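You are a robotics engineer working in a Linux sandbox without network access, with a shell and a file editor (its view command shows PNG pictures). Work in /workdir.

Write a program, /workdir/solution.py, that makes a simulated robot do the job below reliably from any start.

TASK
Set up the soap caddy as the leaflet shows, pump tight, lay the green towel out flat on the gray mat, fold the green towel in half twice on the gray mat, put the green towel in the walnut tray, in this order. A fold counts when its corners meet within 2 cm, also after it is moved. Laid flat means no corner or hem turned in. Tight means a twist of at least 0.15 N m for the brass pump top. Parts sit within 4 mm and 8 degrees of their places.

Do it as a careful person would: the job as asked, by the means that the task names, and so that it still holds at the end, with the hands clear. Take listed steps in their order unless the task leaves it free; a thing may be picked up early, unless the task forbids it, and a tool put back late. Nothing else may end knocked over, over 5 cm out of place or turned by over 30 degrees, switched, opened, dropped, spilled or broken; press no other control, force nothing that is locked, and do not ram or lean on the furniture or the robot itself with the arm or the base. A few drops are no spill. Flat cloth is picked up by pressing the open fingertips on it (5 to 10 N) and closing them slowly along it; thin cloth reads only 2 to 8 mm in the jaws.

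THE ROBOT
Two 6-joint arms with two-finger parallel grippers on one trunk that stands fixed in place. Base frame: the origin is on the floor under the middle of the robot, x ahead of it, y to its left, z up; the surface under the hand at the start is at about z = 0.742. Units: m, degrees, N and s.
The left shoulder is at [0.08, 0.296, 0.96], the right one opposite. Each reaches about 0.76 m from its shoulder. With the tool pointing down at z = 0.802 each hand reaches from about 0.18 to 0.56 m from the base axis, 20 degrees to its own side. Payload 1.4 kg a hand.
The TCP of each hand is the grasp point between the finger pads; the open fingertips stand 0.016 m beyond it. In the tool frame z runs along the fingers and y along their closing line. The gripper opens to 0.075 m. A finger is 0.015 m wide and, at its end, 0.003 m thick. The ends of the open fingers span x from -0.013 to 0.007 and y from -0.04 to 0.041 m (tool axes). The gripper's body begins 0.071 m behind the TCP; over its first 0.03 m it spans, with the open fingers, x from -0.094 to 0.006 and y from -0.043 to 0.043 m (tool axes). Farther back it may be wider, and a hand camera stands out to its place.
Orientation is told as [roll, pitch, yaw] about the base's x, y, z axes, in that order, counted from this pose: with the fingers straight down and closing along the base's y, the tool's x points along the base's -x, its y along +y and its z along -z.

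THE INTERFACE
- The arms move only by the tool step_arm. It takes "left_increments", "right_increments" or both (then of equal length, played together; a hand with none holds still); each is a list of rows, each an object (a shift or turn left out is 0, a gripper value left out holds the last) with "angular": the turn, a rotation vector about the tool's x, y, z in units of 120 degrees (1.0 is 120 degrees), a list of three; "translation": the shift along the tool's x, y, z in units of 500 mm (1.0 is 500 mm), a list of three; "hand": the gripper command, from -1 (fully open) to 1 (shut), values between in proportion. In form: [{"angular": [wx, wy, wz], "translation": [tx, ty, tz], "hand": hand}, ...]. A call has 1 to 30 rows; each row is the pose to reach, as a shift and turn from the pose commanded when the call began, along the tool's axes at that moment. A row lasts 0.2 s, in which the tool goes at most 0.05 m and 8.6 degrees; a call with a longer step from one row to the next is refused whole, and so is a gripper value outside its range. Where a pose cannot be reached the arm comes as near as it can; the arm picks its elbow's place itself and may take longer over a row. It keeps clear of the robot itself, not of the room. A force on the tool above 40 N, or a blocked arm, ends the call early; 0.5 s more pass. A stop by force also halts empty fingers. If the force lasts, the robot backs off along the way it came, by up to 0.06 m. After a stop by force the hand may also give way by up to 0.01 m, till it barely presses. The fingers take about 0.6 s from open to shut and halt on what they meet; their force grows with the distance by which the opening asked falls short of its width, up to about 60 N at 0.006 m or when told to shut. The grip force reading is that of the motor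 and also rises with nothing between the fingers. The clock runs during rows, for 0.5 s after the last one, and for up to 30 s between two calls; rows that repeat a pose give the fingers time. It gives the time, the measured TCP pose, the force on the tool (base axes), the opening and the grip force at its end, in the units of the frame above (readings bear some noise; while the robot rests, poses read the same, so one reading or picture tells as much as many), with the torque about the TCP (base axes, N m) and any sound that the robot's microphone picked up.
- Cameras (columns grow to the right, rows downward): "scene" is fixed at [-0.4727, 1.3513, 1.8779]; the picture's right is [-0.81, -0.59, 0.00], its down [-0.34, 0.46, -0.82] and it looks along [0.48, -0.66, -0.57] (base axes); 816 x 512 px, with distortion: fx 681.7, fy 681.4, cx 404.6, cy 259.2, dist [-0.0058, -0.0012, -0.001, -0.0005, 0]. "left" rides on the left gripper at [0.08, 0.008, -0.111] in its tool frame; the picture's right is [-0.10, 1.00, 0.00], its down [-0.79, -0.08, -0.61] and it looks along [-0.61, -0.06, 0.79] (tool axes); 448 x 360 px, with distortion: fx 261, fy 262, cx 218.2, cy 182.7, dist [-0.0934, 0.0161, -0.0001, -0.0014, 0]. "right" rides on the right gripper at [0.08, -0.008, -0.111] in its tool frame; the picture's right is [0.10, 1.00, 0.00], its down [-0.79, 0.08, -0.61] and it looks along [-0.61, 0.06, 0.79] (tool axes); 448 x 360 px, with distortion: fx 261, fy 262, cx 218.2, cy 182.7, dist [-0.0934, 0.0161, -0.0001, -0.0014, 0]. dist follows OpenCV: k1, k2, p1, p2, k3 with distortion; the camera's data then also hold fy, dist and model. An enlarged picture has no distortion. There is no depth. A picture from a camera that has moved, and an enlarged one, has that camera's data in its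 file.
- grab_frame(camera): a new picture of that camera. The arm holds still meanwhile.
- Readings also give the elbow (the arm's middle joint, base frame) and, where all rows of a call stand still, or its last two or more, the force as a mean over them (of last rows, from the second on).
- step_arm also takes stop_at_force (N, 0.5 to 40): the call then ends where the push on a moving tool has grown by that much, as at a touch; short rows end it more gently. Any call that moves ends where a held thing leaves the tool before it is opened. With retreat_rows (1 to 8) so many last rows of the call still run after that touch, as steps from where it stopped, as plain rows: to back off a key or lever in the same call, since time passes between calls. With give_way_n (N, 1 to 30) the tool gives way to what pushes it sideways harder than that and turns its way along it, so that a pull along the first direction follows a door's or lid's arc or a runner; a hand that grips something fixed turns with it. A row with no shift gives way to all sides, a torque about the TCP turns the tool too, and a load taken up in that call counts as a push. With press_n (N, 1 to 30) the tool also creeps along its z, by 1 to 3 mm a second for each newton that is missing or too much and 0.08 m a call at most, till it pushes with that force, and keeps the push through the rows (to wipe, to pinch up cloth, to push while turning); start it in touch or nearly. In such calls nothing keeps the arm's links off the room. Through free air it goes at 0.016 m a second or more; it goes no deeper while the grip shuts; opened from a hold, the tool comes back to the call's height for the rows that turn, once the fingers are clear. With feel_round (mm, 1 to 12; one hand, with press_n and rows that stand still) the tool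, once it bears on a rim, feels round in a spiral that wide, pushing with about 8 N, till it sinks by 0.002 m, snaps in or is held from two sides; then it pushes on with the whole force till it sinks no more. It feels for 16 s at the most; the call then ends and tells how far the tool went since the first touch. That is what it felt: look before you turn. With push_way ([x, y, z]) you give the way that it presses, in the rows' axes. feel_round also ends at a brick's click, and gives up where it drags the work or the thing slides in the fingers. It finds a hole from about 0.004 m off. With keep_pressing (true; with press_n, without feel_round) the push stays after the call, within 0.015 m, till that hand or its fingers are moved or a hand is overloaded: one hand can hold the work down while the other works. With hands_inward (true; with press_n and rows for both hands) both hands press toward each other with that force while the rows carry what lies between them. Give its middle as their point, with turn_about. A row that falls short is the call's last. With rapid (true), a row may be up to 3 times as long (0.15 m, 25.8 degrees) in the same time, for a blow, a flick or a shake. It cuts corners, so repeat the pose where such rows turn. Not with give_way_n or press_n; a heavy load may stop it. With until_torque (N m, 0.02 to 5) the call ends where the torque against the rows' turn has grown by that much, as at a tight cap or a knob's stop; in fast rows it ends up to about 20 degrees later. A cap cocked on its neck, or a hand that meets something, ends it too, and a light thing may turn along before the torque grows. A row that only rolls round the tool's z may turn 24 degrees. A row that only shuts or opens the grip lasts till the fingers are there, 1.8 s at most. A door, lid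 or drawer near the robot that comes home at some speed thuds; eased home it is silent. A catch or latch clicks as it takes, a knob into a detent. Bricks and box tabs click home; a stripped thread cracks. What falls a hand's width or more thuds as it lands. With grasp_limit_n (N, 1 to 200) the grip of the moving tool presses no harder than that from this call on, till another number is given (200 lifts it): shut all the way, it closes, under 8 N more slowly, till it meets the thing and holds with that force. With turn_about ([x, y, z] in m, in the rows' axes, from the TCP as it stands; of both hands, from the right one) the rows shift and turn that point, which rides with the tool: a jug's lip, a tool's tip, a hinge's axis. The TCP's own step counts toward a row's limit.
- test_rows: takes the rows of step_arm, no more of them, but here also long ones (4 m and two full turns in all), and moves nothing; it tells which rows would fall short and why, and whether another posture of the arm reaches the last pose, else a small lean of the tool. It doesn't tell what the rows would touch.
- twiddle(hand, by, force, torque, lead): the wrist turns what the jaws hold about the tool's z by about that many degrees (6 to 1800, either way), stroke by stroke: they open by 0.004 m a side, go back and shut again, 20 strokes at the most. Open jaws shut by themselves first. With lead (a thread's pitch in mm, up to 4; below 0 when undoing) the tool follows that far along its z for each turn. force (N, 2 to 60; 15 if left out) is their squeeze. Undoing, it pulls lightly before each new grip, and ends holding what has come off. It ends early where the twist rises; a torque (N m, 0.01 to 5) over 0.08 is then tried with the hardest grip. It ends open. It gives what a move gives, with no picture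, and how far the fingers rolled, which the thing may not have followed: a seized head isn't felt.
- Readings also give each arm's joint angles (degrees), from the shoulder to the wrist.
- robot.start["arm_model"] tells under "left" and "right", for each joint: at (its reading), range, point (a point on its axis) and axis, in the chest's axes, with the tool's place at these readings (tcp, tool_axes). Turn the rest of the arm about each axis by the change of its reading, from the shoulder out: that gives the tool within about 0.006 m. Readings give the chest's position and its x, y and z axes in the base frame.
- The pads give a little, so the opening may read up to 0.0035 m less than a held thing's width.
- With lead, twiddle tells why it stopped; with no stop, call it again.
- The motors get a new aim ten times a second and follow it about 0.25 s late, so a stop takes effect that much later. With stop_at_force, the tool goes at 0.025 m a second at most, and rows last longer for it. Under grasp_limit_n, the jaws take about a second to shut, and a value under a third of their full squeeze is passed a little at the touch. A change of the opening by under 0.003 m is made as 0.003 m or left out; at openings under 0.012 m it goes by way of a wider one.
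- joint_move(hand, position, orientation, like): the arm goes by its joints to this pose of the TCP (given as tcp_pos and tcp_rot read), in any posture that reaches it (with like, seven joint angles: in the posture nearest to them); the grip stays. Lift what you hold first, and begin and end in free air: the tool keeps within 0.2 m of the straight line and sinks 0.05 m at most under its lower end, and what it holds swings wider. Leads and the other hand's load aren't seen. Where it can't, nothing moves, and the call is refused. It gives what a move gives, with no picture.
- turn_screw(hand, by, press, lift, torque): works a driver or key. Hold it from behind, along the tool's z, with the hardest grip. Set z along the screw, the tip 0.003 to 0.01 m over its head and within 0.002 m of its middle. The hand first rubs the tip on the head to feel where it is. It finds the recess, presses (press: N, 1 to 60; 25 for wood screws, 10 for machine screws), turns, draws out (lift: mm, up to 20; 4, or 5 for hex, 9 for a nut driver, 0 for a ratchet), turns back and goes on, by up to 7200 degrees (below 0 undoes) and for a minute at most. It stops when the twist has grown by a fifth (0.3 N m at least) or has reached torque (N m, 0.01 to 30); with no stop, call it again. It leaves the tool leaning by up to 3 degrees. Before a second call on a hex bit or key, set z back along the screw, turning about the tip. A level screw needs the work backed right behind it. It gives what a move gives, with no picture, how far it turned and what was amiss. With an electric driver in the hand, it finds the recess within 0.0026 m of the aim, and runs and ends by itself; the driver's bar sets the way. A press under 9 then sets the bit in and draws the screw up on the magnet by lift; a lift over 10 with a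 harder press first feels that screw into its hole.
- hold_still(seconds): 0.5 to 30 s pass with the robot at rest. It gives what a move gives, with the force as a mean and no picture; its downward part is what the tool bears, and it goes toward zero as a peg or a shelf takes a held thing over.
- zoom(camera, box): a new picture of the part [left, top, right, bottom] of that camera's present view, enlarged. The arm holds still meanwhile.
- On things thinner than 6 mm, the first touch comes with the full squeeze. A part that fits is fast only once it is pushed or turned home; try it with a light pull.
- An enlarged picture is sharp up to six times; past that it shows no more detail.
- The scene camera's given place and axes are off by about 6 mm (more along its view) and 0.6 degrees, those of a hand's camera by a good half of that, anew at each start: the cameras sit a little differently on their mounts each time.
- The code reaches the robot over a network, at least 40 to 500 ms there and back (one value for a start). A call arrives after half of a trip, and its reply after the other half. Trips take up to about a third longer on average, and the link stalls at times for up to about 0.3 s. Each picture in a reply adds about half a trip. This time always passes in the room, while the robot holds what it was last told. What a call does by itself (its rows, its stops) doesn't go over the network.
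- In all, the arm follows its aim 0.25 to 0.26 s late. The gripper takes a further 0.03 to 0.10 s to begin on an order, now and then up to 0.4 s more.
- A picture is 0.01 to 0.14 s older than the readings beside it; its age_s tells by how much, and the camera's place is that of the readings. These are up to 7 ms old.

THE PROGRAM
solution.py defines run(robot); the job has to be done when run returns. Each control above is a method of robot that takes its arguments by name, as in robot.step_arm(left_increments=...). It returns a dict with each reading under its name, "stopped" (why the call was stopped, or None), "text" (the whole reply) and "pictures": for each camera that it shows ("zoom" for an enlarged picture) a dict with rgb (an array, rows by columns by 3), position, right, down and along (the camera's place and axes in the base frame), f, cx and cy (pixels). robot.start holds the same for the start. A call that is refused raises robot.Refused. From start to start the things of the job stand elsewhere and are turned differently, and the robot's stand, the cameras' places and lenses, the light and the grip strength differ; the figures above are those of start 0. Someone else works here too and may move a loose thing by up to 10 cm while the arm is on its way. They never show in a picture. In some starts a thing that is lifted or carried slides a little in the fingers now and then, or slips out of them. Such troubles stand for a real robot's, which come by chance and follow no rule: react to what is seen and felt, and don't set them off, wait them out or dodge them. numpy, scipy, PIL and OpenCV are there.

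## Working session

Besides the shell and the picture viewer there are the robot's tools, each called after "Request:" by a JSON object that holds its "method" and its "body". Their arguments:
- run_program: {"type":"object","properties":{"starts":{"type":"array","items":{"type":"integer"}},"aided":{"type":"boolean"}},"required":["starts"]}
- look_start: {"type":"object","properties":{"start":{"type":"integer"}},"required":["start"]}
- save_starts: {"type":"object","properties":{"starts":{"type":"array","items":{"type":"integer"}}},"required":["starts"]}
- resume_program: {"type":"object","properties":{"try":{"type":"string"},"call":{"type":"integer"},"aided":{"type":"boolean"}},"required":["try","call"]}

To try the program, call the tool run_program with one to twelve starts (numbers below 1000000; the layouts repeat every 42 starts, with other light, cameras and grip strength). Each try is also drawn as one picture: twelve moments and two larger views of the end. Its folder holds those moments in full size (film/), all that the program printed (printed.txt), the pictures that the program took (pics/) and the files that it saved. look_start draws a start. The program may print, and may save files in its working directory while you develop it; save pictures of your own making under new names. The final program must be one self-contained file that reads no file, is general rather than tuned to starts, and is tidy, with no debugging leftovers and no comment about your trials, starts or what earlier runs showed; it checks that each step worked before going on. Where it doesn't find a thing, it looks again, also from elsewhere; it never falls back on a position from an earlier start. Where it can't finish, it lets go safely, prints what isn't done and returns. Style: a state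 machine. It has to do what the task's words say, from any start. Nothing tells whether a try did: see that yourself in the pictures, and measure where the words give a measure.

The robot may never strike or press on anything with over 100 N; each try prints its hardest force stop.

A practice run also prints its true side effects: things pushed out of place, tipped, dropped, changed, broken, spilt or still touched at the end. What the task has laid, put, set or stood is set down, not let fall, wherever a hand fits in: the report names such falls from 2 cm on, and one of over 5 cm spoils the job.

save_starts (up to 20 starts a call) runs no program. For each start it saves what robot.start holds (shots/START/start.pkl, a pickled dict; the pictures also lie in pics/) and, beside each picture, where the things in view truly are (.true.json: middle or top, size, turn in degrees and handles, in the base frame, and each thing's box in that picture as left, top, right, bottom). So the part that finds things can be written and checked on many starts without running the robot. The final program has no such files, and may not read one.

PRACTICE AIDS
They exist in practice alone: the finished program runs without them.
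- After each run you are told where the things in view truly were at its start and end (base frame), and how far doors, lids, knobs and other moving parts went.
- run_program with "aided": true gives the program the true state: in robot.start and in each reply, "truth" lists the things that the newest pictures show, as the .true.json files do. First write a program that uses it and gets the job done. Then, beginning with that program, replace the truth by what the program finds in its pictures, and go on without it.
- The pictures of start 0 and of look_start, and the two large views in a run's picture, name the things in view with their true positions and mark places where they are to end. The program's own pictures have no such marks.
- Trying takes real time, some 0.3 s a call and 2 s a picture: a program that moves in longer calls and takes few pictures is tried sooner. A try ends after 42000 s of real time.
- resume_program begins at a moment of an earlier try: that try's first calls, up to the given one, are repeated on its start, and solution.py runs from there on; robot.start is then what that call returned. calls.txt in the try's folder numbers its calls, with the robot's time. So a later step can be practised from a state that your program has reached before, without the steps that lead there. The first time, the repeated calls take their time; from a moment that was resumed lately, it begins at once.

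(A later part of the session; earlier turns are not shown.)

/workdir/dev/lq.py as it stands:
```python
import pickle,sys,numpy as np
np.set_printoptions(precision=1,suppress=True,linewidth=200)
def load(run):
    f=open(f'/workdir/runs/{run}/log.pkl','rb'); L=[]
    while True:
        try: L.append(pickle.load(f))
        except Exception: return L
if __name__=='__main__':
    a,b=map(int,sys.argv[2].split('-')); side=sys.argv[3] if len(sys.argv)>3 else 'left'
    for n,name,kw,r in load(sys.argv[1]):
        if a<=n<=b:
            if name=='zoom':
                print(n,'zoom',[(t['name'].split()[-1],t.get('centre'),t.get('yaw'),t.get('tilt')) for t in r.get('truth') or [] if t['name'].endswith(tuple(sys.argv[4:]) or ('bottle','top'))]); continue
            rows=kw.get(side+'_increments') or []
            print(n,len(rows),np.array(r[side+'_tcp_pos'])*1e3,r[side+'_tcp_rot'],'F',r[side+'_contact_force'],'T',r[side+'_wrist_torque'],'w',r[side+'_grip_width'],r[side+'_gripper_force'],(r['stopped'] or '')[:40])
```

Request:
{"method": "run_program", "body": {"starts": [378,379,382,383,385,391,392,395,398,415,40,41]}}

```text
start 378: the program ran to its end; ended at 1607 s after 933 calls; force stops 0; side effects: none; picture: runs/078_start378/film.png
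truly, at the start (base frame, m): square soap bottle middle [0.246, 0.501, 0.785], turned -20.0 degrees; votive candle middle [0.324, 0.486, 0.765], turned -176.0 degrees; soap dish middle [0.208, 0.345, 0.749], turned -14.0 degrees; guest soap middle [0.222, 0.265, 0.751], turned 6.0 degrees; brass pump top middle [0.443, 0.532, 0.755], turned -149.0 degrees; green towel middle [0.533, -0.331, 0.759], its own corners [[0.515, -0.233, 0.743], [0.481, -0.344, 0.743], [0.479, -0.415, 0.763], [0.588, -0.232, 0.743]], 34% lying open; gray mat top [0.355, 0.005, 0.742], turned -90.0 degrees; walnut tray top [0.293, -0.38, 0.746], turned -101.0 degrees; marble soap caddy middle [0.35, 0.31, 0.751], turned -90.0 degrees; pump stand middle [0.399, 0.433, 0.76], turned -90.0 degrees; soap caddy leaflet middle [0.685, 0.189, 0.873], turned -96.0 degrees; walnut tray middle [0.293, -0.38, 0.751], turned -101.0 degrees
truly, at the end (base frame, m): square soap bottle middle [0.383, 0.344, 0.793], turned -91.0 degrees; votive candle middle [0.384, 0.273, 0.779], turned 148.0 degrees; soap dish middle [0.317, 0.311, 0.765], turned -90.0 degrees; guest soap middle [0.316, 0.312, 0.776], turned -90.0 degrees; brass pump top middle [0.392, 0.343, 0.831], turned -4.0 degrees; green towel middle [0.301, -0.391, 0.758], its own corners [[0.373, -0.317, 0.75], [0.364, -0.318, 0.772], [0.366, -0.307, 0.761], [0.372, -0.312, 0.758]], 26% lying open; gray mat top [0.355, 0.005, 0.742], turned -90.0 degrees; walnut tray top [0.293, -0.38, 0.746], turned -101.0 degrees; marble soap caddy middle [0.35, 0.31, 0.751], turned -90.0 degrees; walnut tray middle [0.293, -0.38, 0.751], turned -101.0 degrees; pump stand middle [0.399, 0.433, 0.76], turned -90.0 degrees; soap caddy leaflet middle [0.685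, 0.189, 0.873], turned -96.0 degrees
Setback in "shake the towel out": the towel hangs in a lump
All done

start 379: the program ran to its end; ended at 916 s after 604 calls; force stops 0; side effects: none; picture: runs/078_start379/film.png
truly, at the start (base frame, m): square soap bottle middle [0.24, 0.562, 0.785], turned -21.0 degrees; votive candle middle [0.496, 0.535, 0.765], turned 24.0 degrees; soap dish middle [0.223, 0.466, 0.749], turned -1.0 degrees; guest soap middle [0.225, 0.319, 0.751], turned -9.0 degrees; brass pump top middle [0.388, 0.576, 0.755], turned 40.0 degrees; green towel middle [0.541, -0.3, 0.759], its own corners [[0.568, -0.215, 0.743], [0.485, -0.288, 0.743], [0.476, -0.343, 0.78], [0.636, -0.223, 0.743]], 33% lying open; gray mat top [0.355, 0.055, 0.742], turned -90.0 degrees; walnut tray top [0.27, -0.325, 0.746], turned -97.0 degrees; pump stand middle [0.399, 0.483, 0.76], turned -90.0 degrees; marble soap caddy middle [0.35, 0.36, 0.751], turned -90.0 degrees; walnut tray middle [0.27, -0.325, 0.751], turned -97.0 degrees
truly, at the end (base frame, m): square soap bottle middle [0.383, 0.394, 0.793], turned -91.0 degrees; votive candle middle [0.384, 0.323, 0.779], turned 4.0 degrees; soap dish middle [0.318, 0.36, 0.765], turned -90.0 degrees; guest soap middle [0.317, 0.359, 0.776], turned -90.0 degrees; brass pump top middle [0.375, 0.391, 0.831], turned -160.0 degrees; green towel middle [0.279, -0.332, 0.758], its own corners [[0.356, -0.268, 0.767], [0.358, -0.264, 0.749], [0.358, -0.262, 0.754], [0.357, -0.255, 0.763]], 26% lying open; gray mat top [0.355, 0.055, 0.742], turned -90.0 degrees; walnut tray top [0.27, -0.325, 0.746], turned -97.0 degrees; walnut tray middle [0.27, -0.325, 0.751], turned -97.0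 degrees; marble soap caddy middle [0.35, 0.36, 0.751], turned -90.0 degrees; pump stand middle [0.399, 0.483, 0.76], turned -90.0 degrees; soap caddy leaflet middle [0.659, 0.269, 0.873], turned -82.0 degrees
All done

start 382: the program ran to its end; ended at 1009 s after 570 calls; force stops 0; side effects: none; picture: runs/078_start382/film.png
truly, at the start (base frame, m): square soap bottle middle [0.349, 0.62, 0.785], turned 114.0 degrees; votive candle middle [0.246, 0.445, 0.765], turned -106.0 degrees; soap dish middle [0.336, 0.527, 0.749], turned 6.0 degrees; guest soap middle [0.263, 0.375, 0.751], turned -1.0 degrees; brass pump top middle [0.55, 0.603, 0.755], turned -77.0 degrees; green towel middle [0.556, -0.275, 0.763], its own corners [[0.581, -0.181, 0.743], [0.505, -0.261, 0.743], [0.453, -0.378, 0.771], [0.63, -0.212, 0.743]], 34% lying open; gray mat top [0.405, 0.105, 0.742], turned -90.0 degrees; walnut tray top [0.311, -0.254, 0.746], turned -87.0 degrees; marble soap caddy middle [0.4, 0.41, 0.751], turned -90.0 degrees; walnut tray middle [0.311, -0.254, 0.751], turned -87.0 degrees; pump stand middle [0.449, 0.533, 0.76], turned -90.0 degrees
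truly, at the end (base frame, m): square soap bottle middle [0.433, 0.444, 0.793], turned 89.0 degrees; votive candle middle [0.433, 0.373, 0.779], turned -158.0 degrees; soap dish middle [0.368, 0.41, 0.765], turned -90.0 degrees; guest soap middle [0.368, 0.41, 0.776], turned -89.0 degrees; brass pump top middle [0.442, 0.445, 0.831], turned 8.0 degrees; green towel middle [0.317, -0.262, 0.758], its own corners [[0.374, -0.173, 0.755], [0.375, -0.171, 0.763], [0.38, -0.184, 0.769], [0.373, -0.175, 0.749]], 27% lying open; gray mat top [0.405, 0.105, 0.742], turned -90.0 degrees; walnut tray top [0.311, -0.255, 0.746], turned -87.0 degrees; walnut tray middle [0.311, -0.255, 0.751], turned -87.0 degrees; marble soap caddy middle [0.4, 0.41, 0.751], turned -90.0 degrees; pump stand middle [0.449, 0.533, 0.76], turned -90.0 degrees; soap caddy leaflet middle [0.718, 0.323, 0.873], turned -90.0 degrees
Setback in "seat the bottle": the bottle has moved
All done

start 383: the program ran to its end; ended at 1279 s after 726 calls; force stops 0; side effects: none; picture: runs/078_start383/film.png
truly, at the start (base frame, m): square soap bottle middle [0.437, 0.489, 0.785], turned 96.0 degrees; votive candle middle [0.353, 0.336, 0.765], turned -108.0 degrees; soap dish middle [0.349, 0.428, 0.749], turned 1.0 degrees; guest soap middle [0.365, 0.246, 0.751], turned 7.0 degrees; brass pump top middle [0.701, 0.358, 0.755], turned -171.0 degrees; green towel middle [0.707, -0.348, 0.759], its own corners [[0.738, -0.268, 0.743], [0.652, -0.336, 0.743], [0.642, -0.389, 0.78], [0.781, -0.262, 0.743]], 32% lying open; gray mat top [0.505, 0.005, 0.742], turned -90.0 degrees; walnut tray top [0.417, -0.347, 0.746], turned -83.0 degrees; walnut tray middle [0.417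, -0.347, 0.751], turned -83.0 degrees; pump stand middle [0.549, 0.433, 0.76], turned -90.0 degrees; marble soap caddy middle [0.5, 0.31, 0.751], turned -90.0 degrees
truly, at the end (base frame, m): square soap bottle middle [0.533, 0.344, 0.793], turned 89.0 degrees; votive candle middle [0.533, 0.273, 0.779], turned -178.0 degrees; soap dish middle [0.467, 0.309, 0.765], turned -90.0 degrees; guest soap middle [0.467, 0.31, 0.776], turned -90.0 degrees; brass pump top middle [0.534, 0.335, 0.831], turned -85.0 degrees; green towel middle [0.427, -0.337, 0.759], its own corners [[0.483, -0.247, 0.76], [0.483, -0.251, 0.755], [0.482, -0.251, 0.749], [0.478, -0.251, 0.774]], 25% lying open; gray mat top [0.505, 0.005, 0.742], turned -90.0 degrees; walnut tray top [0.417, -0.349, 0.746], turned -82.0 degrees; walnut tray middle [0.417, -0.349, 0.751], turned -82.0 degrees; marble soap caddy middle [0.5, 0.31, 0.751], turned -90.0 degrees; pump stand middle [0.549, 0.433, 0.76], turned -90.0 degrees
Setback in "seat the soap": the jaws missed the soap
Setback in "open the towel": the jaws missed the towel
All done

start 385: the program ran to its end; ended at 1140 s after 774 calls; force stops 0; side effects: none; picture: runs/078_start385/film.png
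truly, at the start (base frame, m): square soap bottle middle [0.35, 0.591, 0.785], turned 141.0 degrees; votive candle middle [0.368, 0.501, 0.765], turned 34.0 degrees; soap dish middle [0.609, 0.463, 0.749], turned -26.0 degrees; guest soap middle [0.278, 0.317, 0.751], turned 11.0 degrees; brass pump top middle [0.532, 0.561, 0.755], turned 84.0 degrees; green towel middle [0.551, -0.354, 0.759], its own corners [[0.558, -0.259, 0.743], [0.459, -0.334, 0.77], [0.477, -0.442, 0.745], [0.64, -0.27, 0.743]], 38% lying open; gray mat top [0.405, 0.055, 0.742], turned -90.0 degrees; walnut tray top [0.375, -0.311, 0.746], turned -90.0 degrees; pump stand middle [0.449, 0.483, 0.76], turned -90.0 degrees; marble soap caddy middle [0.4, 0.36, 0.751], turned -90.0 degrees; walnut tray middle [0.375, -0.311, 0.751], turned -90.0 degrees
truly, at the end (base frame, m): square soap bottle middle [0.433, 0.394, 0.793], turned 89.0 degrees; votive candle middle [0.432, 0.323, 0.779], turned -26.0 degrees; soap dish middle [0.367, 0.359, 0.765], turned -90.0 degrees; guest soap middle [0.366, 0.36, 0.776], turned 90.0 degrees; brass pump top middle [0.441, 0.391, 0.831], turned -22.0 degrees; green towel middle [0.374, -0.301, 0.759], its own corners [[0.436, -0.217, 0.761], [0.436, -0.218, 0.755], [0.436, -0.215, 0.749], [0.436, -0.225, 0.771]], 25% lying open; gray mat top [0.405, 0.055, 0.742], turned -90.0 degrees; walnut tray top [0.375, -0.311, 0.746], turned -90.0 degrees; walnut tray middle [0.375, -0.311, 0.751], turned -90.0 degrees; marble soap caddy middle [0.4, 0.36, 0.751], turned -90.0 degrees; pump stand middle [0.449, 0.483, 0.76], turned -90.0 degrees; soap caddy leaflet middle [0.72, 0.178, 0.873], turned -91.0 degrees
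Setback in "seat the soap": the soap slipped out of the jaws
All done

start 391: the program ran to its end; ended at 1196 s after 717 calls; force stops 0; side effects: none; picture: runs/078_start391/film.png
truly, at the start (base frame, m): square soap bottle middle [0.278, 0.509, 0.785], turned -14.0 degrees; votive candle middle [0.227, 0.325, 0.765], turned -94.0 degrees; soap dish middle [0.214, 0.417, 0.749], turned 7.0 degrees; guest soap middle [0.213, 0.266, 0.751], turned 0.0 degrees; brass pump top middle [0.482, 0.531, 0.755], turned 74.0 degrees; green towel middle [0.498, -0.399, 0.76], its own corners [[0.508, -0.303, 0.743], [0.444, -0.394, 0.743], [0.402, -0.517, 0.743], [0.599, -0.332, 0.745]], 38% lying open; gray mat top [0.355, 0.005, 0.742], turned -90.0 degrees; walnut tray top [0.279, -0.35, 0.746], turned -87.0 degrees; pump stand middle [0.399, 0.433, 0.76], turned -90.0 degrees; marble soap caddy middle [0.35, 0.31, 0.751], turned -90.0 degrees; walnut tray middle [0.279, -0.35, 0.751], turned -87.0 degrees
truly, at the end (base frame, m): square soap bottle middle [0.383, 0.344, 0.793], turned -91.0 degrees; votive candle middle [0.384, 0.273, 0.779], turned -152.0 degrees; soap dish middle [0.317, 0.31, 0.765], turned -90.0 degrees; guest soap middle [0.317, 0.31, 0.776], turned -90.0 degrees; brass pump top middle [0.392, 0.343, 0.831], turned -8.0 degrees; green towel middle [0.29, -0.348, 0.758], its own corners [[0.356, -0.272, 0.766], [0.354, -0.272, 0.749], [0.355, -0.267, 0.755], [0.353, -0.257, 0.761]], 27% lying open; gray mat top [0.355, 0.005, 0.742], turned -90.0 degrees; marble soap caddy middle [0.35, 0.31, 0.751], turned -90.0 degrees; walnut tray middle [0.279, -0.35, 0.751], turned -87.0 degrees; pump stand middle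 [0.399, 0.433, 0.76], turned -90.0 degrees; soap caddy leaflet middle [0.644, 0.254, 0.873], turned -88.0 degrees
All done

start 392: the program ran to its end; ended at 1190 s after 719 calls; force stops 0; side effects: none; picture: runs/078_start392/film.png
truly, at the start (base frame, m): square soap bottle middle [0.646, 0.379, 0.785], turned 95.0 degrees; votive candle middle [0.345, 0.326, 0.765], turned -92.0 degrees; soap dish middle [0.423, 0.425, 0.749], turned -4.0 degrees; guest soap middle [0.369, 0.264, 0.751], turned -4.0 degrees; brass pump top middle [0.431, 0.54, 0.755], turned 115.0 degrees; green towel middle [0.664, -0.381, 0.759], its own corners [[0.678, -0.288, 0.743], [0.609, -0.37, 0.743], [0.566, -0.475, 0.775], [0.764, -0.311, 0.743]], 37% lying open; gray mat top [0.505, 0.005, 0.742], turned -90.0 degrees; walnut tray top [0.457, -0.381, 0.746], turned -82.0 degrees; pump stand middle [0.549, 0.433, 0.76], turned -90.0 degrees; marble soap caddy middle [0.5, 0.31, 0.751], turned -90.0 degrees; walnut tray middle [0.457, -0.381, 0.751], turned -82.0 degrees
truly, at the end (base frame, m): square soap bottle middle [0.533, 0.344, 0.793], turned 89.0 degrees; votive candle middle [0.534, 0.273, 0.779], turned -153.0 degrees; soap dish middle [0.468, 0.31, 0.765], turned -90.0 degrees; guest soap middle [0.466, 0.311, 0.776], turned -91.0 degrees; brass pump top middle [0.531, 0.335, 0.831], turned -107.0 degrees; green towel middle [0.461, -0.377, 0.759], its own corners [[0.509, -0.281, 0.762], [0.512, -0.286, 0.756], [0.514, -0.288, 0.749], [0.507, -0.289, 0.772]], 26% lying open; gray mat top [0.505, 0.005, 0.742], turned -90.0 degrees; walnut tray top [0.457, -0.381, 0.746], turned -82.0 degrees; walnut tray middle [0.457, -0.381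, 0.751], turned -82.0 degrees; marble soap caddy middle [0.5, 0.31, 0.751], turned -90.0 degrees; pump stand middle [0.549, 0.433, 0.76], turned -90.0 degrees
All done

start 395: the program ran to its end; ended at 1468 s after 717 calls; force stops 0; side effects: none; picture: runs/078_start395/film.png
truly, at the start (base frame, m): square soap bottle middle [0.389, 0.646, 0.785], turned -32.0 degrees; votive candle middle [0.196, 0.365, 0.765], turned -81.0 degrees; soap dish middle [0.237, 0.533, 0.749], turned 9.0 degrees; guest soap middle [0.299, 0.638, 0.751], turned -103.0 degrees; brass pump top middle [0.587, 0.44, 0.755], turned -32.0 degrees; green towel middle [0.57, -0.236, 0.759], its own corners [[0.565, -0.14, 0.743], [0.519, -0.241, 0.743], [0.502, -0.307, 0.762], [0.643, -0.143, 0.743]], 34% lying open; gray mat top [0.355, 0.105, 0.742], turned -90.0 degrees; walnut tray top [0.268, -0.268, 0.746], turned -96.0 degrees; pump stand middle [0.399, 0.533, 0.76], turned -90.0 degrees; marble soap caddy middle [0.35, 0.41, 0.751], turned -90.0 degrees; walnut tray middle [0.268, -0.268, 0.751], turned -96.0 degrees; soap caddy leaflet middle [0.689, 0.162, 0.873], turned -85.0 degrees
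truly, at the end (base frame, m): square soap bottle middle [0.383, 0.444, 0.793], turned -91.0 degrees; votive candle middle [0.383, 0.373, 0.779], turned -108.0 degrees; soap dish middle [0.318, 0.411, 0.765], turned -90.0 degrees; guest soap middle [0.317, 0.411, 0.776], turned 90.0 degrees; brass pump top middle [0.375, 0.441, 0.831], turned -159.0 degrees; green towel middle [0.274, -0.262, 0.759], its own corners [[0.344, -0.186, 0.755], [0.348, -0.185, 0.76], [0.348, -0.199, 0.77], [0.344, -0.186, 0.749]], 26% lying open; gray mat top [0.355, 0.105, 0.742], turned -90.0 degrees; walnut tray top [0.268, -0.268, 0.746], turned -96.0 degrees; walnut tray middle [0.268, -0.268, 0.751], turned -96.0 degrees; marble soap caddy middle [0.35, 0.41, 0.751], turned -90.0 degrees; pump stand middle [0.399, 0.533, 0.76], turned -90.0 degrees; soap caddy leaflet middle [0.689, 0.162, 0.873], turned -85.0 degrees
Setback in "seat the soap": the soap slipped out of the jaws
All done

start 398: the program ran to its end; ended at 889 s after 550 calls; force stops 0; side effects: none; picture: runs/078_start398/film.png
truly, at the start (base frame, m): square soap bottle middle [0.596, 0.469, 0.785], turned -53.0 degrees; votive candle middle [0.285, 0.386, 0.765], turned -123.0 degrees; soap dish middle [0.375, 0.522, 0.749], turned 90.0 degrees; guest soap middle [0.265, 0.309, 0.751], turned 11.0 degrees; brass pump top middle [0.261, 0.54, 0.755], turned -94.0 degrees; green towel middle [0.576, -0.351, 0.759], its own corners [[0.574, -0.267, 0.743], [0.525, -0.358, 0.743], [0.513, -0.423, 0.768], [0.665, -0.266, 0.743]], 32% lying open; gray mat top [0.405, 0.005, 0.742], turned -90.0 degrees; walnut tray top [0.31, -0.381, 0.746], turned -90.0 degrees; pump stand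 middle [0.449, 0.433, 0.76], turned -90.0 degrees; marble soap caddy middle [0.4, 0.31, 0.751], turned -90.0 degrees; walnut tray middle [0.31, -0.381, 0.751], turned -90.0 degrees
truly, at the end (base frame, m): square soap bottle middle [0.433, 0.344, 0.793], turned -91.0 degrees; votive candle middle [0.434, 0.273, 0.779], turned -153.0 degrees; soap dish middle [0.368, 0.31, 0.765], turned -90.0 degrees; guest soap middle [0.367, 0.31, 0.776], turned -90.0 degrees; brass pump top middle [0.442, 0.342, 0.831], turned -10.0 degrees; green towel middle [0.316, -0.382, 0.758], its own corners [[0.381, -0.297, 0.755], [0.379, -0.295, 0.763], [0.383, -0.308, 0.771], [0.38, -0.299, 0.749]], 26% lying open; gray mat top [0.405, 0.005, 0.742], turned -90.0 degrees; walnut tray top [0.31, -0.381, 0.746], turned -90.0 degrees; marble soap caddy middle [0.4, 0.31, 0.751], turned -90.0 degrees; walnut tray middle [0.31, -0.381, 0.751], turned -90.0 degrees; pump stand middle [0.449, 0.433, 0.76], turned -90.0 degrees
All done

start 415: the program ran to its end; ended at 554 s after 419 calls; force stops 0; side effects: none; picture: runs/078_start415/film.png
truly, at the start (base frame, m): square soap bottle middle [0.382, 0.474, 0.785], turned -42.0 degrees; votive candle middle [0.285, 0.478, 0.765], turned -137.0 degrees; soap dish middle [0.218, 0.355, 0.749], turned 17.0 degrees; guest soap middle [0.21, 0.214, 0.751], turned -9.0 degrees; brass pump top middle [0.441, 0.374, 0.755], turned 131.0 degrees; green towel middle [0.54, -0.435, 0.761], its own corners [[0.538, -0.345, 0.743], [0.488, -0.442, 0.743], [0.477, -0.514, 0.763], [0.616, -0.349, 0.743]], 33% lying open; gray mat top [0.355, -0.045, 0.742], turned -90.0 degrees; walnut tray top [0.263, -0.415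, 0.746], turned -86.0 degrees; pump stand middle [0.399, 0.383, 0.76], turned -90.0 degrees; marble soap caddy middle [0.35, 0.26, 0.751], turned -90.0 degrees; walnut tray middle [0.263, -0.415, 0.751], turned -86.0 degrees
truly, at the end (base frame, m): square soap bottle middle [0.383, 0.294, 0.793], turned -91.0 degrees; votive candle middle [0.384, 0.223, 0.779], turned 165.0 degrees; soap dish middle [0.318, 0.26, 0.765], turned -90.0 degrees; guest soap middle [0.207, 0.3, 0.751], turned -7.0 degrees; brass pump top middle [0.374, 0.296, 0.831], turned 169.0 degrees; green towel middle [0.54, -0.435, 0.761], its own corners [[0.538, -0.345, 0.743], [0.488, -0.442, 0.743], [0.477, -0.514, 0.763], [0.616, -0.349, 0.743]], 33% lying open; gray mat top [0.355, -0.045, 0.742], turned -90.0 degrees; walnut tray top [0.263, -0.415, 0.746], turned -86.0 degrees; marble soap caddy middle [0.35, 0.26, 0.751], turned -90.0 degrees; pump stand middle [0.398, 0.383, 0.76], turned -90.0 degrees; walnut tray middle [0.263, -0.415, 0.751], turned -86.0 degrees; soap caddy leaflet middle [0.624, 0.228, 0.873], turned -91.0 degrees
Setback in "seat the soap": no way to take the soap
Setback in "seat the soap": no way to take the soap
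Setback in "seat the soap": no way to take the soap
Setback in "seat the soap": no way to take the soap
Setback in "seat the soap": no way to take the soap
Setback in "seat the soap": no way to take the soap
Setback in "seat the soap": no way to take the soap
Not done: soap in the dish, towel flat on the mat, first fold, second fold, towel neatly in the tray

start 40: the program ran to its end; ended at 934 s after 583 calls; force stops 0; side effects: none; picture: runs/078_start40/film.png
truly, at the start (base frame, m): square soap bottle middle [0.52, 0.462, 0.785], turned 28.0 degrees; votive candle middle [0.385, 0.469, 0.765], turned 168.0 degrees; soap dish middle [0.264, 0.295, 0.749], turned 16.0 degrees; guest soap middle [0.254, 0.218, 0.751], turned -3.0 degrees; brass pump top middle [0.237, 0.395, 0.755], turned -127.0 degrees; green towel middle [0.577, -0.455, 0.76], its own corners [[0.6, -0.363, 0.743], [0.524, -0.439, 0.743], [0.471, -0.552, 0.767], [0.673, -0.39, 0.743]], 37% lying open; gray mat top [0.405, -0.045, 0.742], turned -90.0 degrees; walnut tray top [0.345, -0.434, 0.746], turned -110.0 degrees; pump stand middle [0.449, 0.383, 0.76], turned -90.0 degrees; marble soap caddy middle [0.4, 0.26, 0.751], turned -90.0 degrees; walnut tray middle [0.345, -0.434, 0.751], turned -110.0 degrees; soap caddy leaflet middle [0.71, 0.036, 0.873], turned -94.0 degrees
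truly, at the end (base frame, m): square soap bottle middle [0.433, 0.294, 0.793], turned -1.0 degrees; votive candle middle [0.433, 0.222, 0.779], turned 116.0 degrees; soap dish middle [0.367, 0.261, 0.765], turned -90.0 degrees; guest soap middle [0.366, 0.26, 0.776], turned -90.0 degrees; brass pump top middle [0.424, 0.295, 0.831], turned 171.0 degrees; green towel middle [0.355, -0.443, 0.758], its own corners [[0.447, -0.389, 0.755], [0.447, -0.385, 0.764], [0.445, -0.399, 0.771], [0.445, -0.394, 0.749]], 26% lying open; gray mat top [0.405, -0.045, 0.742], turned -90.0 degrees; walnut tray top [0.345, -0.434, 0.746], turned -110.0 degrees; marble soap caddy middle [0.4, 0.26, 0.751], turned -90.0 degrees; pump stand middle [0.449, 0.383, 0.76], turned -90.0 degrees; walnut tray middle [0.345, -0.434, 0.751], turned -110.0 degrees
Setback in "seat the pump": a move lies beyond the left arm's reach
All done

start 41: the program ran to its end; ended at 2119 s after 1137 calls; force stops 0; side effects: none; picture: runs/078_start41/film.png
truly, at the start (base frame, m): square soap bottle middle [0.379, 0.39, 0.785], turned -97.0 degrees; votive candle middle [0.36, 0.506, 0.765], turned -40.0 degrees; soap dish middle [0.565, 0.517, 0.749], turned -167.0 degrees; guest soap middle [0.371, 0.276, 0.751], turned 118.0 degrees; brass pump top middle [0.457, 0.52, 0.755], turned -48.0 degrees; green towel middle [0.661, -0.367, 0.76], its own corners [[0.688, -0.281, 0.743], [0.607, -0.356, 0.743], [0.604, -0.403, 0.79], [0.766, -0.302, 0.743]], 32% lying open; gray mat top [0.505, 0.005, 0.742], turned -90.0 degrees; walnut tray top [0.436, -0.376, 0.746], turned -87.0 degrees; pump stand middle [0.549, 0.433, 0.76], turned -90.0 degrees; marble soap caddy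 middle [0.5, 0.31, 0.751], turned -90.0 degrees; walnut tray middle [0.436, -0.376, 0.751], turned -87.0 degrees
truly, at the end (base frame, m): square soap bottle middle [0.533, 0.344, 0.793], turned -91.0 degrees; votive candle middle [0.532, 0.272, 0.779], turned -135.0 degrees; soap dish middle [0.467, 0.31, 0.765], turned 90.0 degrees; guest soap middle [0.466, 0.311, 0.776], turned 90.0 degrees; brass pump top middle [0.537, 0.336, 0.833], turned -60.0 degrees; green towel middle [0.445, -0.377, 0.758], its own corners [[0.51, -0.299, 0.767], [0.504, -0.296, 0.749], [0.504, -0.293, 0.754], [0.506, -0.284, 0.76]], 27% lying open; gray mat top [0.505, 0.005, 0.742], turned -90.0 degrees; walnut tray top [0.436, -0.376, 0.746], turned -87.0 degrees; walnut tray middle [0.436, -0.376, 0.751], turned -87.0 degrees; marble soap caddy middle [0.5, 0.31, 0.751], turned -90.0 degrees; pump stand middle [0.549, 0.433, 0.76], turned -90.0 degrees
Setback in "shake the towel out": the towel hangs in a lump
Setback in "shake the towel out": the towel hangs in a lump
All done
```

```bash
cd /workdir/dev; ls ../runs/078_start41 ../runs/078_start415; cat lg.py; cat tw.py; grep -n "until_torque" ../runs/078_start41/calls.txt | wc -l; grep -n "until_torque" ../runs/078_start41/calls.txt | tail -3 | cut -c1-600
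```

```text
../runs/078_start41:
calls.txt
film
film.png
pics
printed.txt
solution.py

../runs/078_start415:
calls.txt
film
film.png
pics
printed.txt
solution.py
import pickle,sys,glob,numpy as np
np.set_printoptions(precision=1,suppress=True,linewidth=200)
run,a,b=sys.argv[1],int(sys.argv[2]),int(sys.argv[3]); side=sys.argv[4] if len(sys.argv)>4 else 'left'
f=open(f'/workdir/runs/{run}/log.pkl','rb')
while True:
    try: n,name,kw,r=pickle.load(f)
    except EOFError: break
    if a<=n<=b and name!='zoom':
        rows=kw.get(side+'_increments',[])
        print(n,len(rows),'h%.2f'%rows[-1]['hand'] if rows else '',{k:v for k,v in kw.items() if 'incr' not in k},np.array(r[side+'_tcp_pos'])*1e3,np.array(r[side+'_tcp_rot']),'F',np.array(r[side+'_contact_force']),'T',r[side+'_wrist_torque'],r[side+'_grip_width'],(r['stopped'] or '')[:30])
import pickle,sys,glob,numpy as np
np.set_printoptions(precision=1,suppress=True,linewidth=200)
rows=[]
for b in sys.argv[1:]:
  for d in sorted(glob.glob(f'/workdir/runs/{b}_*')):
    f=open(d+'/log.pkl','rb'); L=[]
    while True:
        try: L.append(pickle.load(f))
        except EOFError: break
    L=[l for l in L if l[1]=='step_arm']
    k=0; s=0
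    while k<len(L):
        if 'until_torque' in L[k][2]:
            j=k
            while 'until_torque' in L[j][2]: j+=1
            F=np.array([l[3]['left_contact_force'] for l in L[k:j]])
            jump=(np.array(L[j][3]['left_tcp_pos'])-L[j-1][3]['left_tcp_pos'])*1e3
            dz=(L[j-1][3]['left_tcp_pos'][2]-L[k-1][3]['left_tcp_pos'][2])*1e3
            rows.append((d[-8:],s,j-k,F[:,2].min(),F[:,2].max(),np.hypot(F[:,0],F[:,1]).max(),np.hypot(*jump[:2]),jump[2],dz)); s+=1
            k=j
        k+=1
A=np.array([r[2:] for r in rows])
print(len(A)); 
for q in (1,10,50,90,99): print(q,np.percentile(A,q,axis=0))
for r in sorted(rows,key=lambda r:-r[4])[:6]+sorted(rows,key=lambda r:-r[5])[:6]: print(r[:3],np.array(r[3:]))
print('first strokes'); print(np.array([r[2:] for r in rows if r[1]==0]))
0
```

View /workdir/runs/078_start415/film.png

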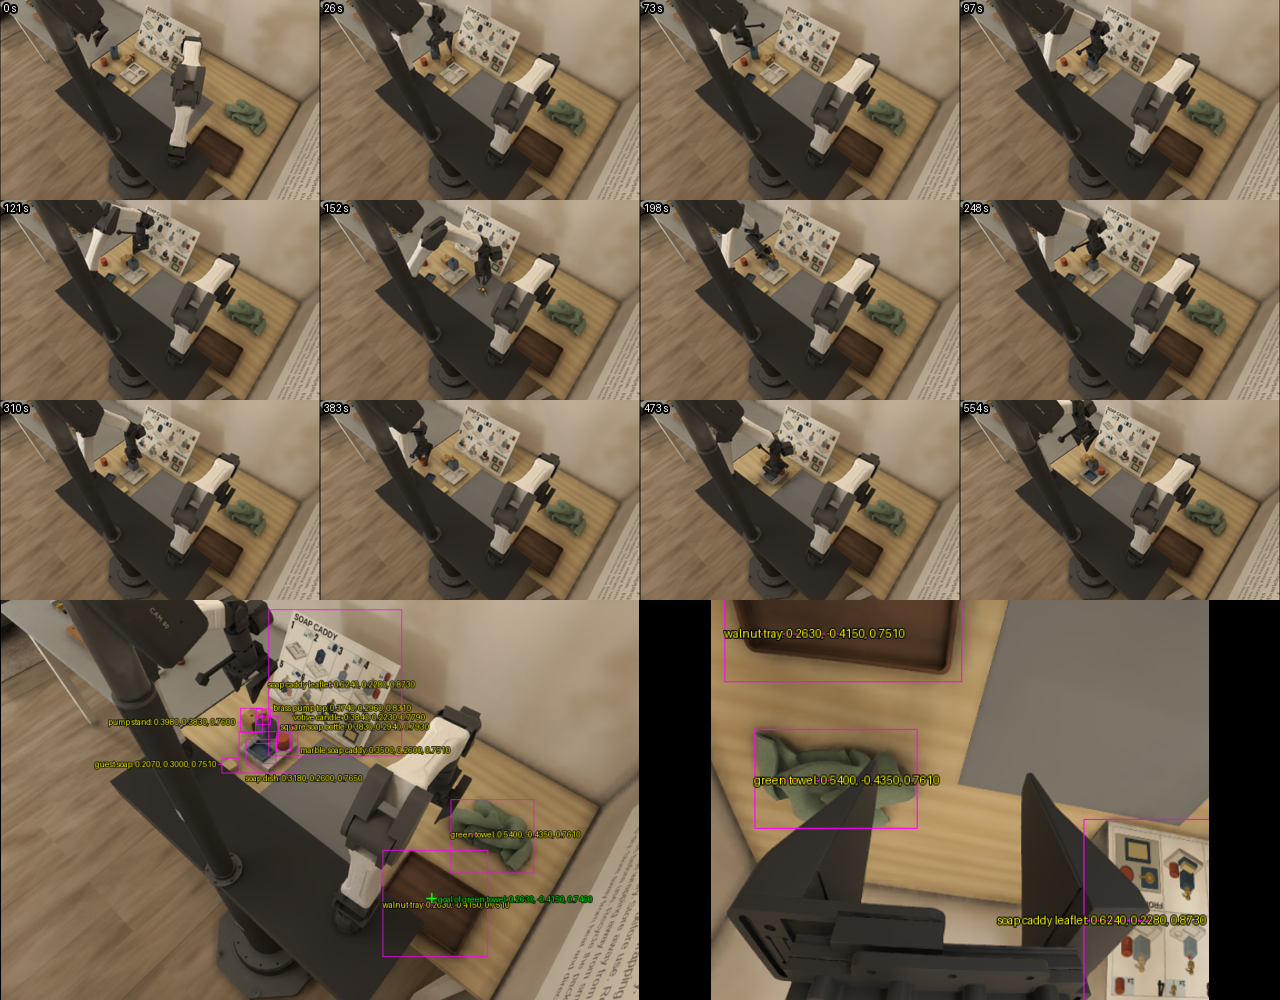

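```bash
cd /workdir/dev; head -5 ../runs/078_start41/calls.txt; sed -n 150,330p ../runs/078_start41/calls.txt | cut -c1-60 | awk '{printf "%s | ", $0} NR%4==0{print ""}' | sed 's/step_arm/s/g; s/  */ /g' | head -60; cat zm.py; ls ../runs/078_start415/pics | wc -l; ls ../runs/078_start415/pics | tail -3
```

```text
1 1.9 s step_arm
2 5.0 s step_arm
3 5.2 s zoom
4 7.4 s step_arm
5 7.7 s zoom
150 207.7 s s | 151 207.9 s zoom | 152 209.3 s s | 153 211.0 s s | 
154 212.0 s s | 155 213.0 s s | 156 213.9 s s | 157 215.9 s s | 
158 217.8 s s | 159 219.6 s s | 160 221.2 s s | 161 223.0 s s | 
162 224.9 s s | 163 226.6 s s | 164 228.1 s s | 165 229.3 s s | 
166 231.7 s s | 167 233.5 s s | 168 239.6 s s | 169 239.8 s zoom | 
170 241.0 s s | 171 242.7 s s | 172 243.7 s s | 173 244.6 s s | 
174 245.6 s s | 175 247.3 s s | 176 249.2 s s | 177 251.0 s s | 
178 252.7 s s | 179 254.4 s s | 180 256.1 s s | 181 257.7 s s | 
182 259.4 s s | 183 260.9 s s | 184 262.0 s s | 185 263.6 s s | 
186 265.4 s s | 187 270.5 s s | 188 270.8 s zoom | 189 271.9 s s | 
190 273.6 s s | 191 274.6 s s | 192 275.6 s s | 193 276.7 s s | 
194 278.4 s s | 195 280.4 s s | 196 282.2 s s | 197 284.3 s s | 
198 286.7 s s | 199 287.8 s s | 200 289.3 s s | 201 291.0 s s | 
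202 291.9 s s | 203 292.2 s zoom | 204 292.5 s zoom | 205 295.9 s s | 
206 296.2 s zoom | 207 296.6 s zoom | 208 300.2 s s | 209 300.5 s zoom | 
210 300.9 s zoom | 211 303.7 s s | 212 303.9 s zoom | 213 304.3 s zoom | 
214 307.3 s s | 215 307.6 s zoom | 216 309.3 s s | 217 310.3 s s | 
218 311.2 s s | 219 311.4 s zoom | 220 313.3 s s | 221 314.2 s s | 
222 316.9 s s | 223 318.2 s s | 224 318.5 s zoom | 225 323.6 s s | 
226 323.8 s zoom | 227 324.4 s zoom | 228 325.8 s s | 229 326.7 s s | 
230 327.6 s s | 231 328.6 s s | 232 329.5 s s | 233 330.4 s s | 
234 331.4 s s | 235 332.3 s s | 236 332.5 s zoom | 237 332.9 s zoom | 
238 333.9 s s | 239 334.9 s s | 240 335.8 s s | 241 336.8 s s | 
242 338.7 s s | 243 340.1 s s | 244 341.1 s s | 245 342.0 s s | 
246 342.9 s s | 247 343.1 s zoom | 248 343.5 s zoom | 249 344.6 s s | 
250 345.5 s s | 251 346.4 s s | 252 347.4 s s | 253 349.5 s s | 
254 350.8 s s | 255 351.8 s s | 256 352.7 s s | 257 353.7 s s | 
258 353.9 s zoom | 259 354.3 s zoom | 260 355.4 s s | 261 356.2 s s | 
262 357.2 s s | 263 358.2 s s | 264 360.1 s s | 265 361.5 s s | 
266 362.4 s s | 267 363.3 s s | 268 364.2 s s | 269 364.5 s zoom | 
270 364.9 s zoom | 271 365.9 s s | 272 366.9 s s | 273 367.9 s s | 
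274 368.8 s s | 275 370.1 s s | 276 371.5 s s | 277 372.6 s s | 
278 373.5 s s | 279 374.5 s s | 280 374.8 s zoom | 281 375.2 s zoom | 
282 376.3 s s | 283 377.4 s s | 284 378.4 s s | 285 379.3 s s | 
286 381.0 s s | 287 382.4 s s | 288 383.3 s s | 289 384.2 s s | 
290 385.1 s s | 291 385.4 s zoom | 292 385.8 s zoom | 293 386.9 s s | 
294 387.9 s s | 295 388.9 s s | 296 389.8 s s | 297 391.8 s s | 
298 392.9 s s | 299 393.9 s s | 300 394.9 s s | 301 395.8 s s | 
302 396.0 s zoom | 303 396.4 s zoom | 304 397.7 s s | 305 398.6 s s | 
306 399.6 s s | 307 400.7 s s | 308 402.3 s s | 309 403.6 s s | 
310 405.4 s s | 311 406.4 s s | 312 406.6 s zoom | 313 406.9 s zoom | 
314 410.0 s s | 315 410.2 s zoom | 316 410.6 s zoom | 317 414.3 s s | 
318 414.6 s zoom | 319 414.9 s zoom | 320 417.2 s s | 321 417.5 s zoom | 
322 417.8 s zoom | 323 422.6 s s | 324 422.8 s zoom | 325 424.5 s s | 
326 425.6 s s | 327 426.7 s s | 328 426.9 s zoom | 329 428.4 s s | 
330 429.3 s s | import cv2,glob,sys,numpy as np
r,a,b=sys.argv[1],int(sys.argv[2]),int(sys.argv[3]); st=int(sys.argv[4]) if len(sys.argv)>4 else 1
num=lambda f:int(f.split('/')[-1].split('_')[0])
fs=[f for f in sorted(glob.glob(f'/workdir/runs/{r}/pics/*_zoom.png'),key=num) if a<=num(f)<=b][::st][:30]
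ims=[]
for f in fs:
    im=cv2.resize(cv2.imread(f),(224,180)); im=np.clip(im*1.3,0,255).astype(np.uint8); cv2.putText(im,str(num(f)),(2,12),0,.45,(0,255,255),1); ims.append(im)
while len(ims)%6: ims.append(ims[0]*0)
cv2.imwrite('a.png',np.vstack([np.hstack(ims[k:k+6]) for k in range(0,len(ims),6)]))
316
457_zoom.png
458_zoom.json
458_zoom.png
```

```bash
cd /workdir/dev; sed -n 60,150p ../runs/078_start41/calls.txt | cut -c1-60 | awk '{printf "%s | ", $0} NR%8==0{print ""}' | sed 's/step_arm//g; s/ s / /g; s/zoom/z/g; s/  */ /g'; ls ../runs/078_start41/pics | sort -n | grep png | head -90 | tr '\n' ' '; cat rec.py | head -120; cat t_carry.py
```

```text
60 99.2 z | 61 100.7 | 62 102.6 | 63 104.0 | 64 105.8 | 65 107.3 | 66 107.5 z | 67 107.8 z | 
68 110.6 | 69 110.8 z | 70 111.1 z | 71 113.4 | 72 113.6 z | 73 114.0 z | 74 116.8 | 75 117.1 z | 
76 117.5 z | 77 121.2 | 78 121.5 z | 79 123.2 | 80 124.3 | 81 125.3 | 82 125.5 z | 83 127.2 | 
84 128.2 | 85 129.2 | 86 130.9 | 87 132.3 | 88 132.5 z | 89 137.4 | 90 137.7 z | 91 138.0 z | 
92 139.5 | 93 140.4 | 94 141.4 | 95 142.4 | 96 144.1 | 97 145.0 | 98 145.9 | 99 146.9 | 
100 147.1 z | 101 147.5 z | 102 148.6 | 103 149.7 | 104 150.6 | 105 151.5 | 106 153.2 | 107 154.4 | 
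108 155.3 | 109 156.2 | 110 157.1 | 111 157.3 z | 112 157.7 z | 113 158.8 | 114 159.8 | 115 160.8 | 
116 161.7 | 117 163.5 | 118 164.8 | 119 165.7 | 120 166.6 | 121 167.6 | 122 167.9 z | 123 168.3 z | 
124 169.4 | 125 171.0 | 126 172.5 | 127 174.3 | 128 175.6 | 129 175.8 z | 130 176.2 z | 131 178.9 | 
132 179.1 z | 133 179.5 z | 134 182.6 | 135 182.8 z | 136 184.0 | 137 185.5 | 138 186.6 | 139 187.5 | 
140 188.5 | 141 190.2 | 142 191.9 | 143 193.6 | 144 195.4 | 145 197.1 | 146 198.6 | 147 199.8 | 
148 201.1 | 149 202.6 | 150 207.7 | 000_left.png 000_right.png 000_scene.png 003_zoom.png 006_zoom.png 008_zoom.png 011_zoom.png 013_zoom.png 016_zoom.png 018_zoom.png 020_zoom.png 023_zoom.png 026_zoom.png 028_zoom.png 031_zoom.png 033_zoom.png 036_zoom.png 038_zoom.png 041_zoom.png 043_zoom.png 046_zoom.png 047_zoom.png 049_zoom.png 050_zoom.png 053_zoom.png 056_zoom.png 061_zoom.png 063_zoom.png 064_zoom.png 071_zoom.png 072_zoom.png 080_zoom.png 081_zoom.png 083_zoom.png 084_zoom.png 087_zoom.png 088_zoom.png 090_zoom.png 091_zoom.png 094_zoom.png 098_zoom.png 105_zoom.png 108_zoom.png 109_zoom.png 119_zoom.png 120_zoom.png 131_zoom.png 132_zoom.png 143_zoom.png 144_zoom.png 151_zoom.png 152_zoom.png 154_zoom.png 155_zoom.png 158_zoom.png 176_zoom.png 196_zoom.png 217_zoom.png 234_zoom.png 235_zoom.png 237_zoom.png 238_zoom.png 240_zoom.png 241_zoom.png 244_zoom.png 245_zoom.png 247_zoom.png 251_zoom.png 256_zoom.png 259_zoom.png 260_zoom.png 269_zoom.png 270_zoom.png 281_zoom.png 282_zoom.png 292_zoom.png 293_zoom.png 304_zoom.png 305_zoom.png 315_zoom.png 316_zoom.png 327_zoom.png 328_zoom.png 338_zoom.png 339_zoom.png 349_zoom.png 350_zoom.png 352_zoom.png 353_zoom.png 355_zoom.png 
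# ======================================================= development only
import pickle, time, traceback, sys, os
np.set_printoptions(precision=1, suppress=True, linewidth=200)
class Rec:
    """Logs every call; pictures are in pics/ by call number."""
    def __init__(s, robot, first=0):
        s.robot, s.start, s.n, s.truth, s.clock = robot, robot.start, first, {}, 0
        s.f = open('log.pkl', 'wb') if type(robot).__name__ != 'Replay' else None
        s.keep('start', {}, robot.start)
    def keep(s, name, kw, r):
        for t in r.get('truth') or []: s.truth[t['name']] = t
        s.clock = r.get('clock', s.clock)
        if s.f:
            q = dict(r); q['pictures'] = {k: {a: b for a, b in p.items() if a != 'rgb'} for k, p in (r.get('pictures') or {}).items()}
            pickle.dump((s.n, name, kw, q), s.f); s.f.flush()
            if name == 'zoom':
                with open('ims.pkl', 'ab') as f:
                    pickle.dump((s.n, cv2.imencode('.jpg', np.asarray(r['pictures']['zoom']['rgb'], np.uint8)[:, :, ::-1], [cv2.IMWRITE_JPEG_QUALITY, 96, cv2.IMWRITE_JPEG_SAMPLING_FACTOR, cv2.IMWRITE_JPEG_SAMPLING_FACTOR_444])[1]), f)
    def __getattr__(s, name):
        if name.startswith('__'): raise AttributeError(name)
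        if name == 'Refused': return s.robot.Refused
        def call(**kw):
            s.n += 1
            r = getattr(s.robot, name)(**kw)
            s.keep(name, kw, r)
            if name != 'zoom':
                x = [l for l in r['text'].split('\n') if not l.startswith(('left_', 'right_', 'chest', 'clock')) and ' joints allow' not in l]
                if x: print(f'   [{s.n}]', ' | '.join(x)[:230])
            return r
        return call
def true_of(rec, name):
    return next((t for n, t in rec.truth.items() if n.endswith({'pump': 'top'}.get(name, name))), None)
def show_things(body, names=None):
    for t in body.things.values():
        g = true_of(body.robot, t.name)
        if names and t.name not in names: continue
        if t.pose is None: print(t.name, None, end='; ')
        elif g: print(t.name, (t.centre() - g.get('centre', g.get('top'))) * 1e3, round(wrap(bearing(t.pose[:3, 0]) / DEG - g['yaw'], 90), 1), end='; ')
    print()
_picture = Body.picture
def _logged_picture(s, arm, *a, **k):
    v = _picture(s, arm, *a, **k); v.n = s.robot.n
    if not s.robot.f: s.robot.robot.views[v.n] = v
    return v
Body.picture = _logged_picture
def plain(o):
    if type(o).__name__ in ('Solid',): return ('Solid', o.pose, o.half * 2, o.is_round)
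    return o
def checkpoint(body, label, **extra):
    d = dict(things={n: t.pose for n, t in body.things.items()}, wood=body.woods, unseen={k: plain(v) for k, v in body.unseen.items()}, extra=extra, n=body.robot.n,
             arms={a.side: dict(play=a.play, wind=a.wind, slack=a.slack, opening=a.opening, joints=a.joints, width=a.width, grasp=a.grasp, held=a.held and a.held.name, values=a.rig.values, mount=a.rig.stated_mount) for a in (body.left, body.right)})
    if body.robot.f: pickle.dump(d, open(f'cp_{body.robot.n}.pkl', 'wb'))
    print(f'== {label} call {body.robot.n} t={body.robot.clock:.0f} cpu={time.process_time():.0f}')
def restore(body, d):
    for n, p in d['things'].items(): body.things[n].pose = p
    body.woods = {k: (lambda w: list(w) if np.ndim(w) == 2 or not len(w) else [w] * 5)(d['wood'].get(k, [])) for k in ('left', 'right')}; body.unseen = {k: Solid(*v[1:]) for k, v in d['unseen'].items()}
    for a in (body.left, body.right):
        e = d['arms'][a.side]
        for k in ('play', 'wind', 'slack', 'opening', 'joints', 'width', 'grasp'): setattr(a, k, e[k])
        a.held = e['held'] and body.things[e['held']]; a.rig.values = e['values']; a.rig.stated_mount = e['mount']
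    return d['extra']
class Tee:
    def __init__(s): s.f, s.out, s.buf = open('out.txt', 'w'), sys.stdout, ''
    def write(s, t):
        s.f.write(t); s.f.flush(); s.buf += t
        *lines, s.buf = s.buf.split('\n')
        for l in lines:
            for key in ('EXC', 'CRASH', 'Not done', 'All done'):
                if key in l: s.out.write(l[l.index(key):][:(400 if key in ('EXC', '!!') else 90)] + '\n'); break
    def flush(s): pass
def run(robot):
    rec = Rec(robot); sys.stdout = tee = Tee()
    try: main(rec)
    except Exception as e:
        tb = traceback.extract_tb(e.__traceback__)
        print('EXC', repr(e)[:300], [(f.name, f.lineno) for f in tb[2:]])
    print(); sys.stdout = tee.out
def resumed(rec, path, n=None):
    d = pickle.load(open('/workdir/runs/' + path, 'rb')); rec.n = n or d['n']
    now = rec.start
    rec.start = pickle.load(open('/workdir/shots/0/start.pkl', 'rb'))
    b = Body(rec); b.extra = restore(b, d)
    if n:
        for a in (b.left, b.right): a.note(now)
    return b
_fitrun = Fit.run
def _logged_fit(s, *a):
    _fitrun(s, *a)
    if len(s.views) <= 2 and s.things and os.getcwd().startswith('/workdir/runs'):
        with open('fits.pkl', 'ab') as f:
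            for v in s.views:
                P = [v.outline(t, t.pose)[0] for t in s.things]
                pickle.dump((getattr(v, 'n', 0), [v.project(p[v.shows(p, others(s.scenery, t))]) for p, t in zip(P, s.things)], v.tool, v.camera, v.opening, {t.name: t.pose for t in s.scenery}), f)
Fit.run = _logged_fit
import glob,re,json
def main(rec):
    S=int(re.findall(r'start(\d+)',os.getcwd())[-1]); Q=json.load(open('/workdir/dev/var.json')); json.dump(Q[1:],open('/workdir/dev/var.json','w'))
    V=dict(bite=.025,far=0,op=.075,lean=14,h=.06,pace=.015,split=0); V.update(Q[0]); print('EXC',Q[0])
    d=sorted(glob.glob(f'/workdir/runs/06[46]_start{S}'))[0]
    a=int(re.findall(r'== put the towel in the tray call (\d+)',open(d+'/out.txt').read())[0])
    b=resumed(rec,d.split('/')[-1]+f'/cp_{a}.pkl'); l=Laundry(b,Scout(b)); hands,arm=l.hands,b.right
    patch=l.look(4); order=np.argsort(own(rec)[:,2]); out=[]
    def tr(tag):
        c=own(rec)[order]; u=arm.pose()[:3,1]*[1,1,0] if tag!='0' else patch.along; u=unit(u)
        out.append('%s:%s'%(tag,','.join('%d'%round(v) for v in (c[1:]-c[0])@u*1e3))+('' if tag=='0' else '/%d/z%d'%((c[0]-fingertips(arm))@u*1e3,c[0,2]*1e3-742)))
    tr('0')
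    hands.stand_by(b.left)
    mark=patch.end(-1)
    pose=hands.poise(arm,on_mat(mark+V['bite']*patch.along+V['far']*patch.across),[bearing(patch.across)],V['op'],-V['lean']*DEG)
    pose=shift(hands.drift(arm,mark,-patch.along,4)@patch.along*patch.along)@pose
    hands.pinch({arm:pose}); tr('w%.1f'%(arm.width*1e3))
    swing=wrap(bearing(l.tray.pose[:3,1])-bearing(patch.along),np.pi)
    middle=on_mat(patch.middle+between(pose,arm.pose())[0]-V.get('pull',0.015)*patch.along)
    move=shift(l.tray.pose[:3,3]+0.006*UP)@turn('z',swing)@shift(-middle)
    h=V['h']; path=[(0,0),(0,0.03),(V.get('first',-0.02),h)]+V.get('path',[(0.13,h),(0.04,0.05),(0.01,0.025),(0.01,0.004)])
    stops=np.array([shift(back*patch.along+up*UP)@arm.pose() for back,up in path]); stops[3:]=move@stops[3:]
    stops=[stop for k,stop in enumerate(stops) if k<3 or k>=len(stops)-2 or stop[1,3]<stops[2,1,3]]
    for part in (stops[:-1],stops[-2:]):
        P=np.vstack([line(a,b_,0.004,2*DEG) for a,b_ in zip(part,part[1:])])
        for Q in np.array_split(P,max(1,len(P)//9) if V['split'] else 1):
            hands.carry({arm:Q},V['pace']); tr('y%d'%(fingertips(arm)[1]*100))
            if V['split']: scene(rec,fingertips(arm)+[0,.06,0],.25)
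    hands.let_go([arm],V.get('rel',0.06)); tr('end')
    t=l.look_in_tray(); c=own(rec)[:,:2]
    print('EXC',' '.join(out)); print('EXC spread %.0f'%(cdist(c,c).max()*1e3),(t.size*1e3).round(),'over %.0f'%(t.overhang(l.tray.pose,TRAY_SIZE)*1e3),((t.middle-l.tray.centre())[:2]*1e3).round(),'turn %.0f'%(wrap(bearing(t.along)-bearing(l.tray.pose[:3,1]),np.pi)/DEG))
```

```bash
cd /workdir/dev; python - <<'E'
import cv2,numpy as np
ims=[]
for n in (144,152,155,158,176,196,217,235,238):
    im=cv2.resize(cv2.imread(f'/workdir/runs/078_start41/pics/{n:03d}_zoom.png'),(448,360)); im=np.clip(im*1.3,0,255).astype(np.uint8); cv2.putText(im,str(n),(2,14),0,.5,(0,255,255),1); ims.append(im)
cv2.imwrite('a.png',np.vstack([np.hstack(ims[k:k+3]) for k in range(0,9,3)]))
E
grep -h "^height\| height" ../runs/0{66,77}_*/out.txt | sed 's/.*height/height/' | awk '{printf "%.1f ", $2*1000}'; cat tq2.py | head -30
```

```text
77.9 78.2 78.2 78.1 78.7 78.0 78.1 78.0 78.5 78.6 78.6 78.1 77.7 78.5 77.9 78.1 78.1 78.1 77.9 78.1 78.2 77.9 78.0 78.1 import glob,sys
from lq import *
for d in sorted(sum((glob.glob('/workdir/runs/%s_*'%p) for p in sys.argv[1:]),[])):
    L=load(d.split('/')[-1]); out=[]; prev=None
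    for n,name,kw,r in L:
        if name=='step_arm':
            if 'until_torque' in kw:
                t=r['left_wrist_torque'][2]; s='torque' in (r['stopped'] or '')
                a=(prev['left_tcp_rot'][2]-r['left_tcp_rot'][2]+180)%360-180
                out.append((n,t,s,a,prev['left_wrist_torque'][2]))
            prev=r
    base=np.percentile([o[1] for o in out],[5,50,85]) if out else 0
    print(d[-12:],np.round(base*100),' '.join('%d:%.0f>%.0f%s/%.0f'%(n,p*100,t*100,'*'*s,a) for n,t,s,a,p in out if s or t>.13))
```

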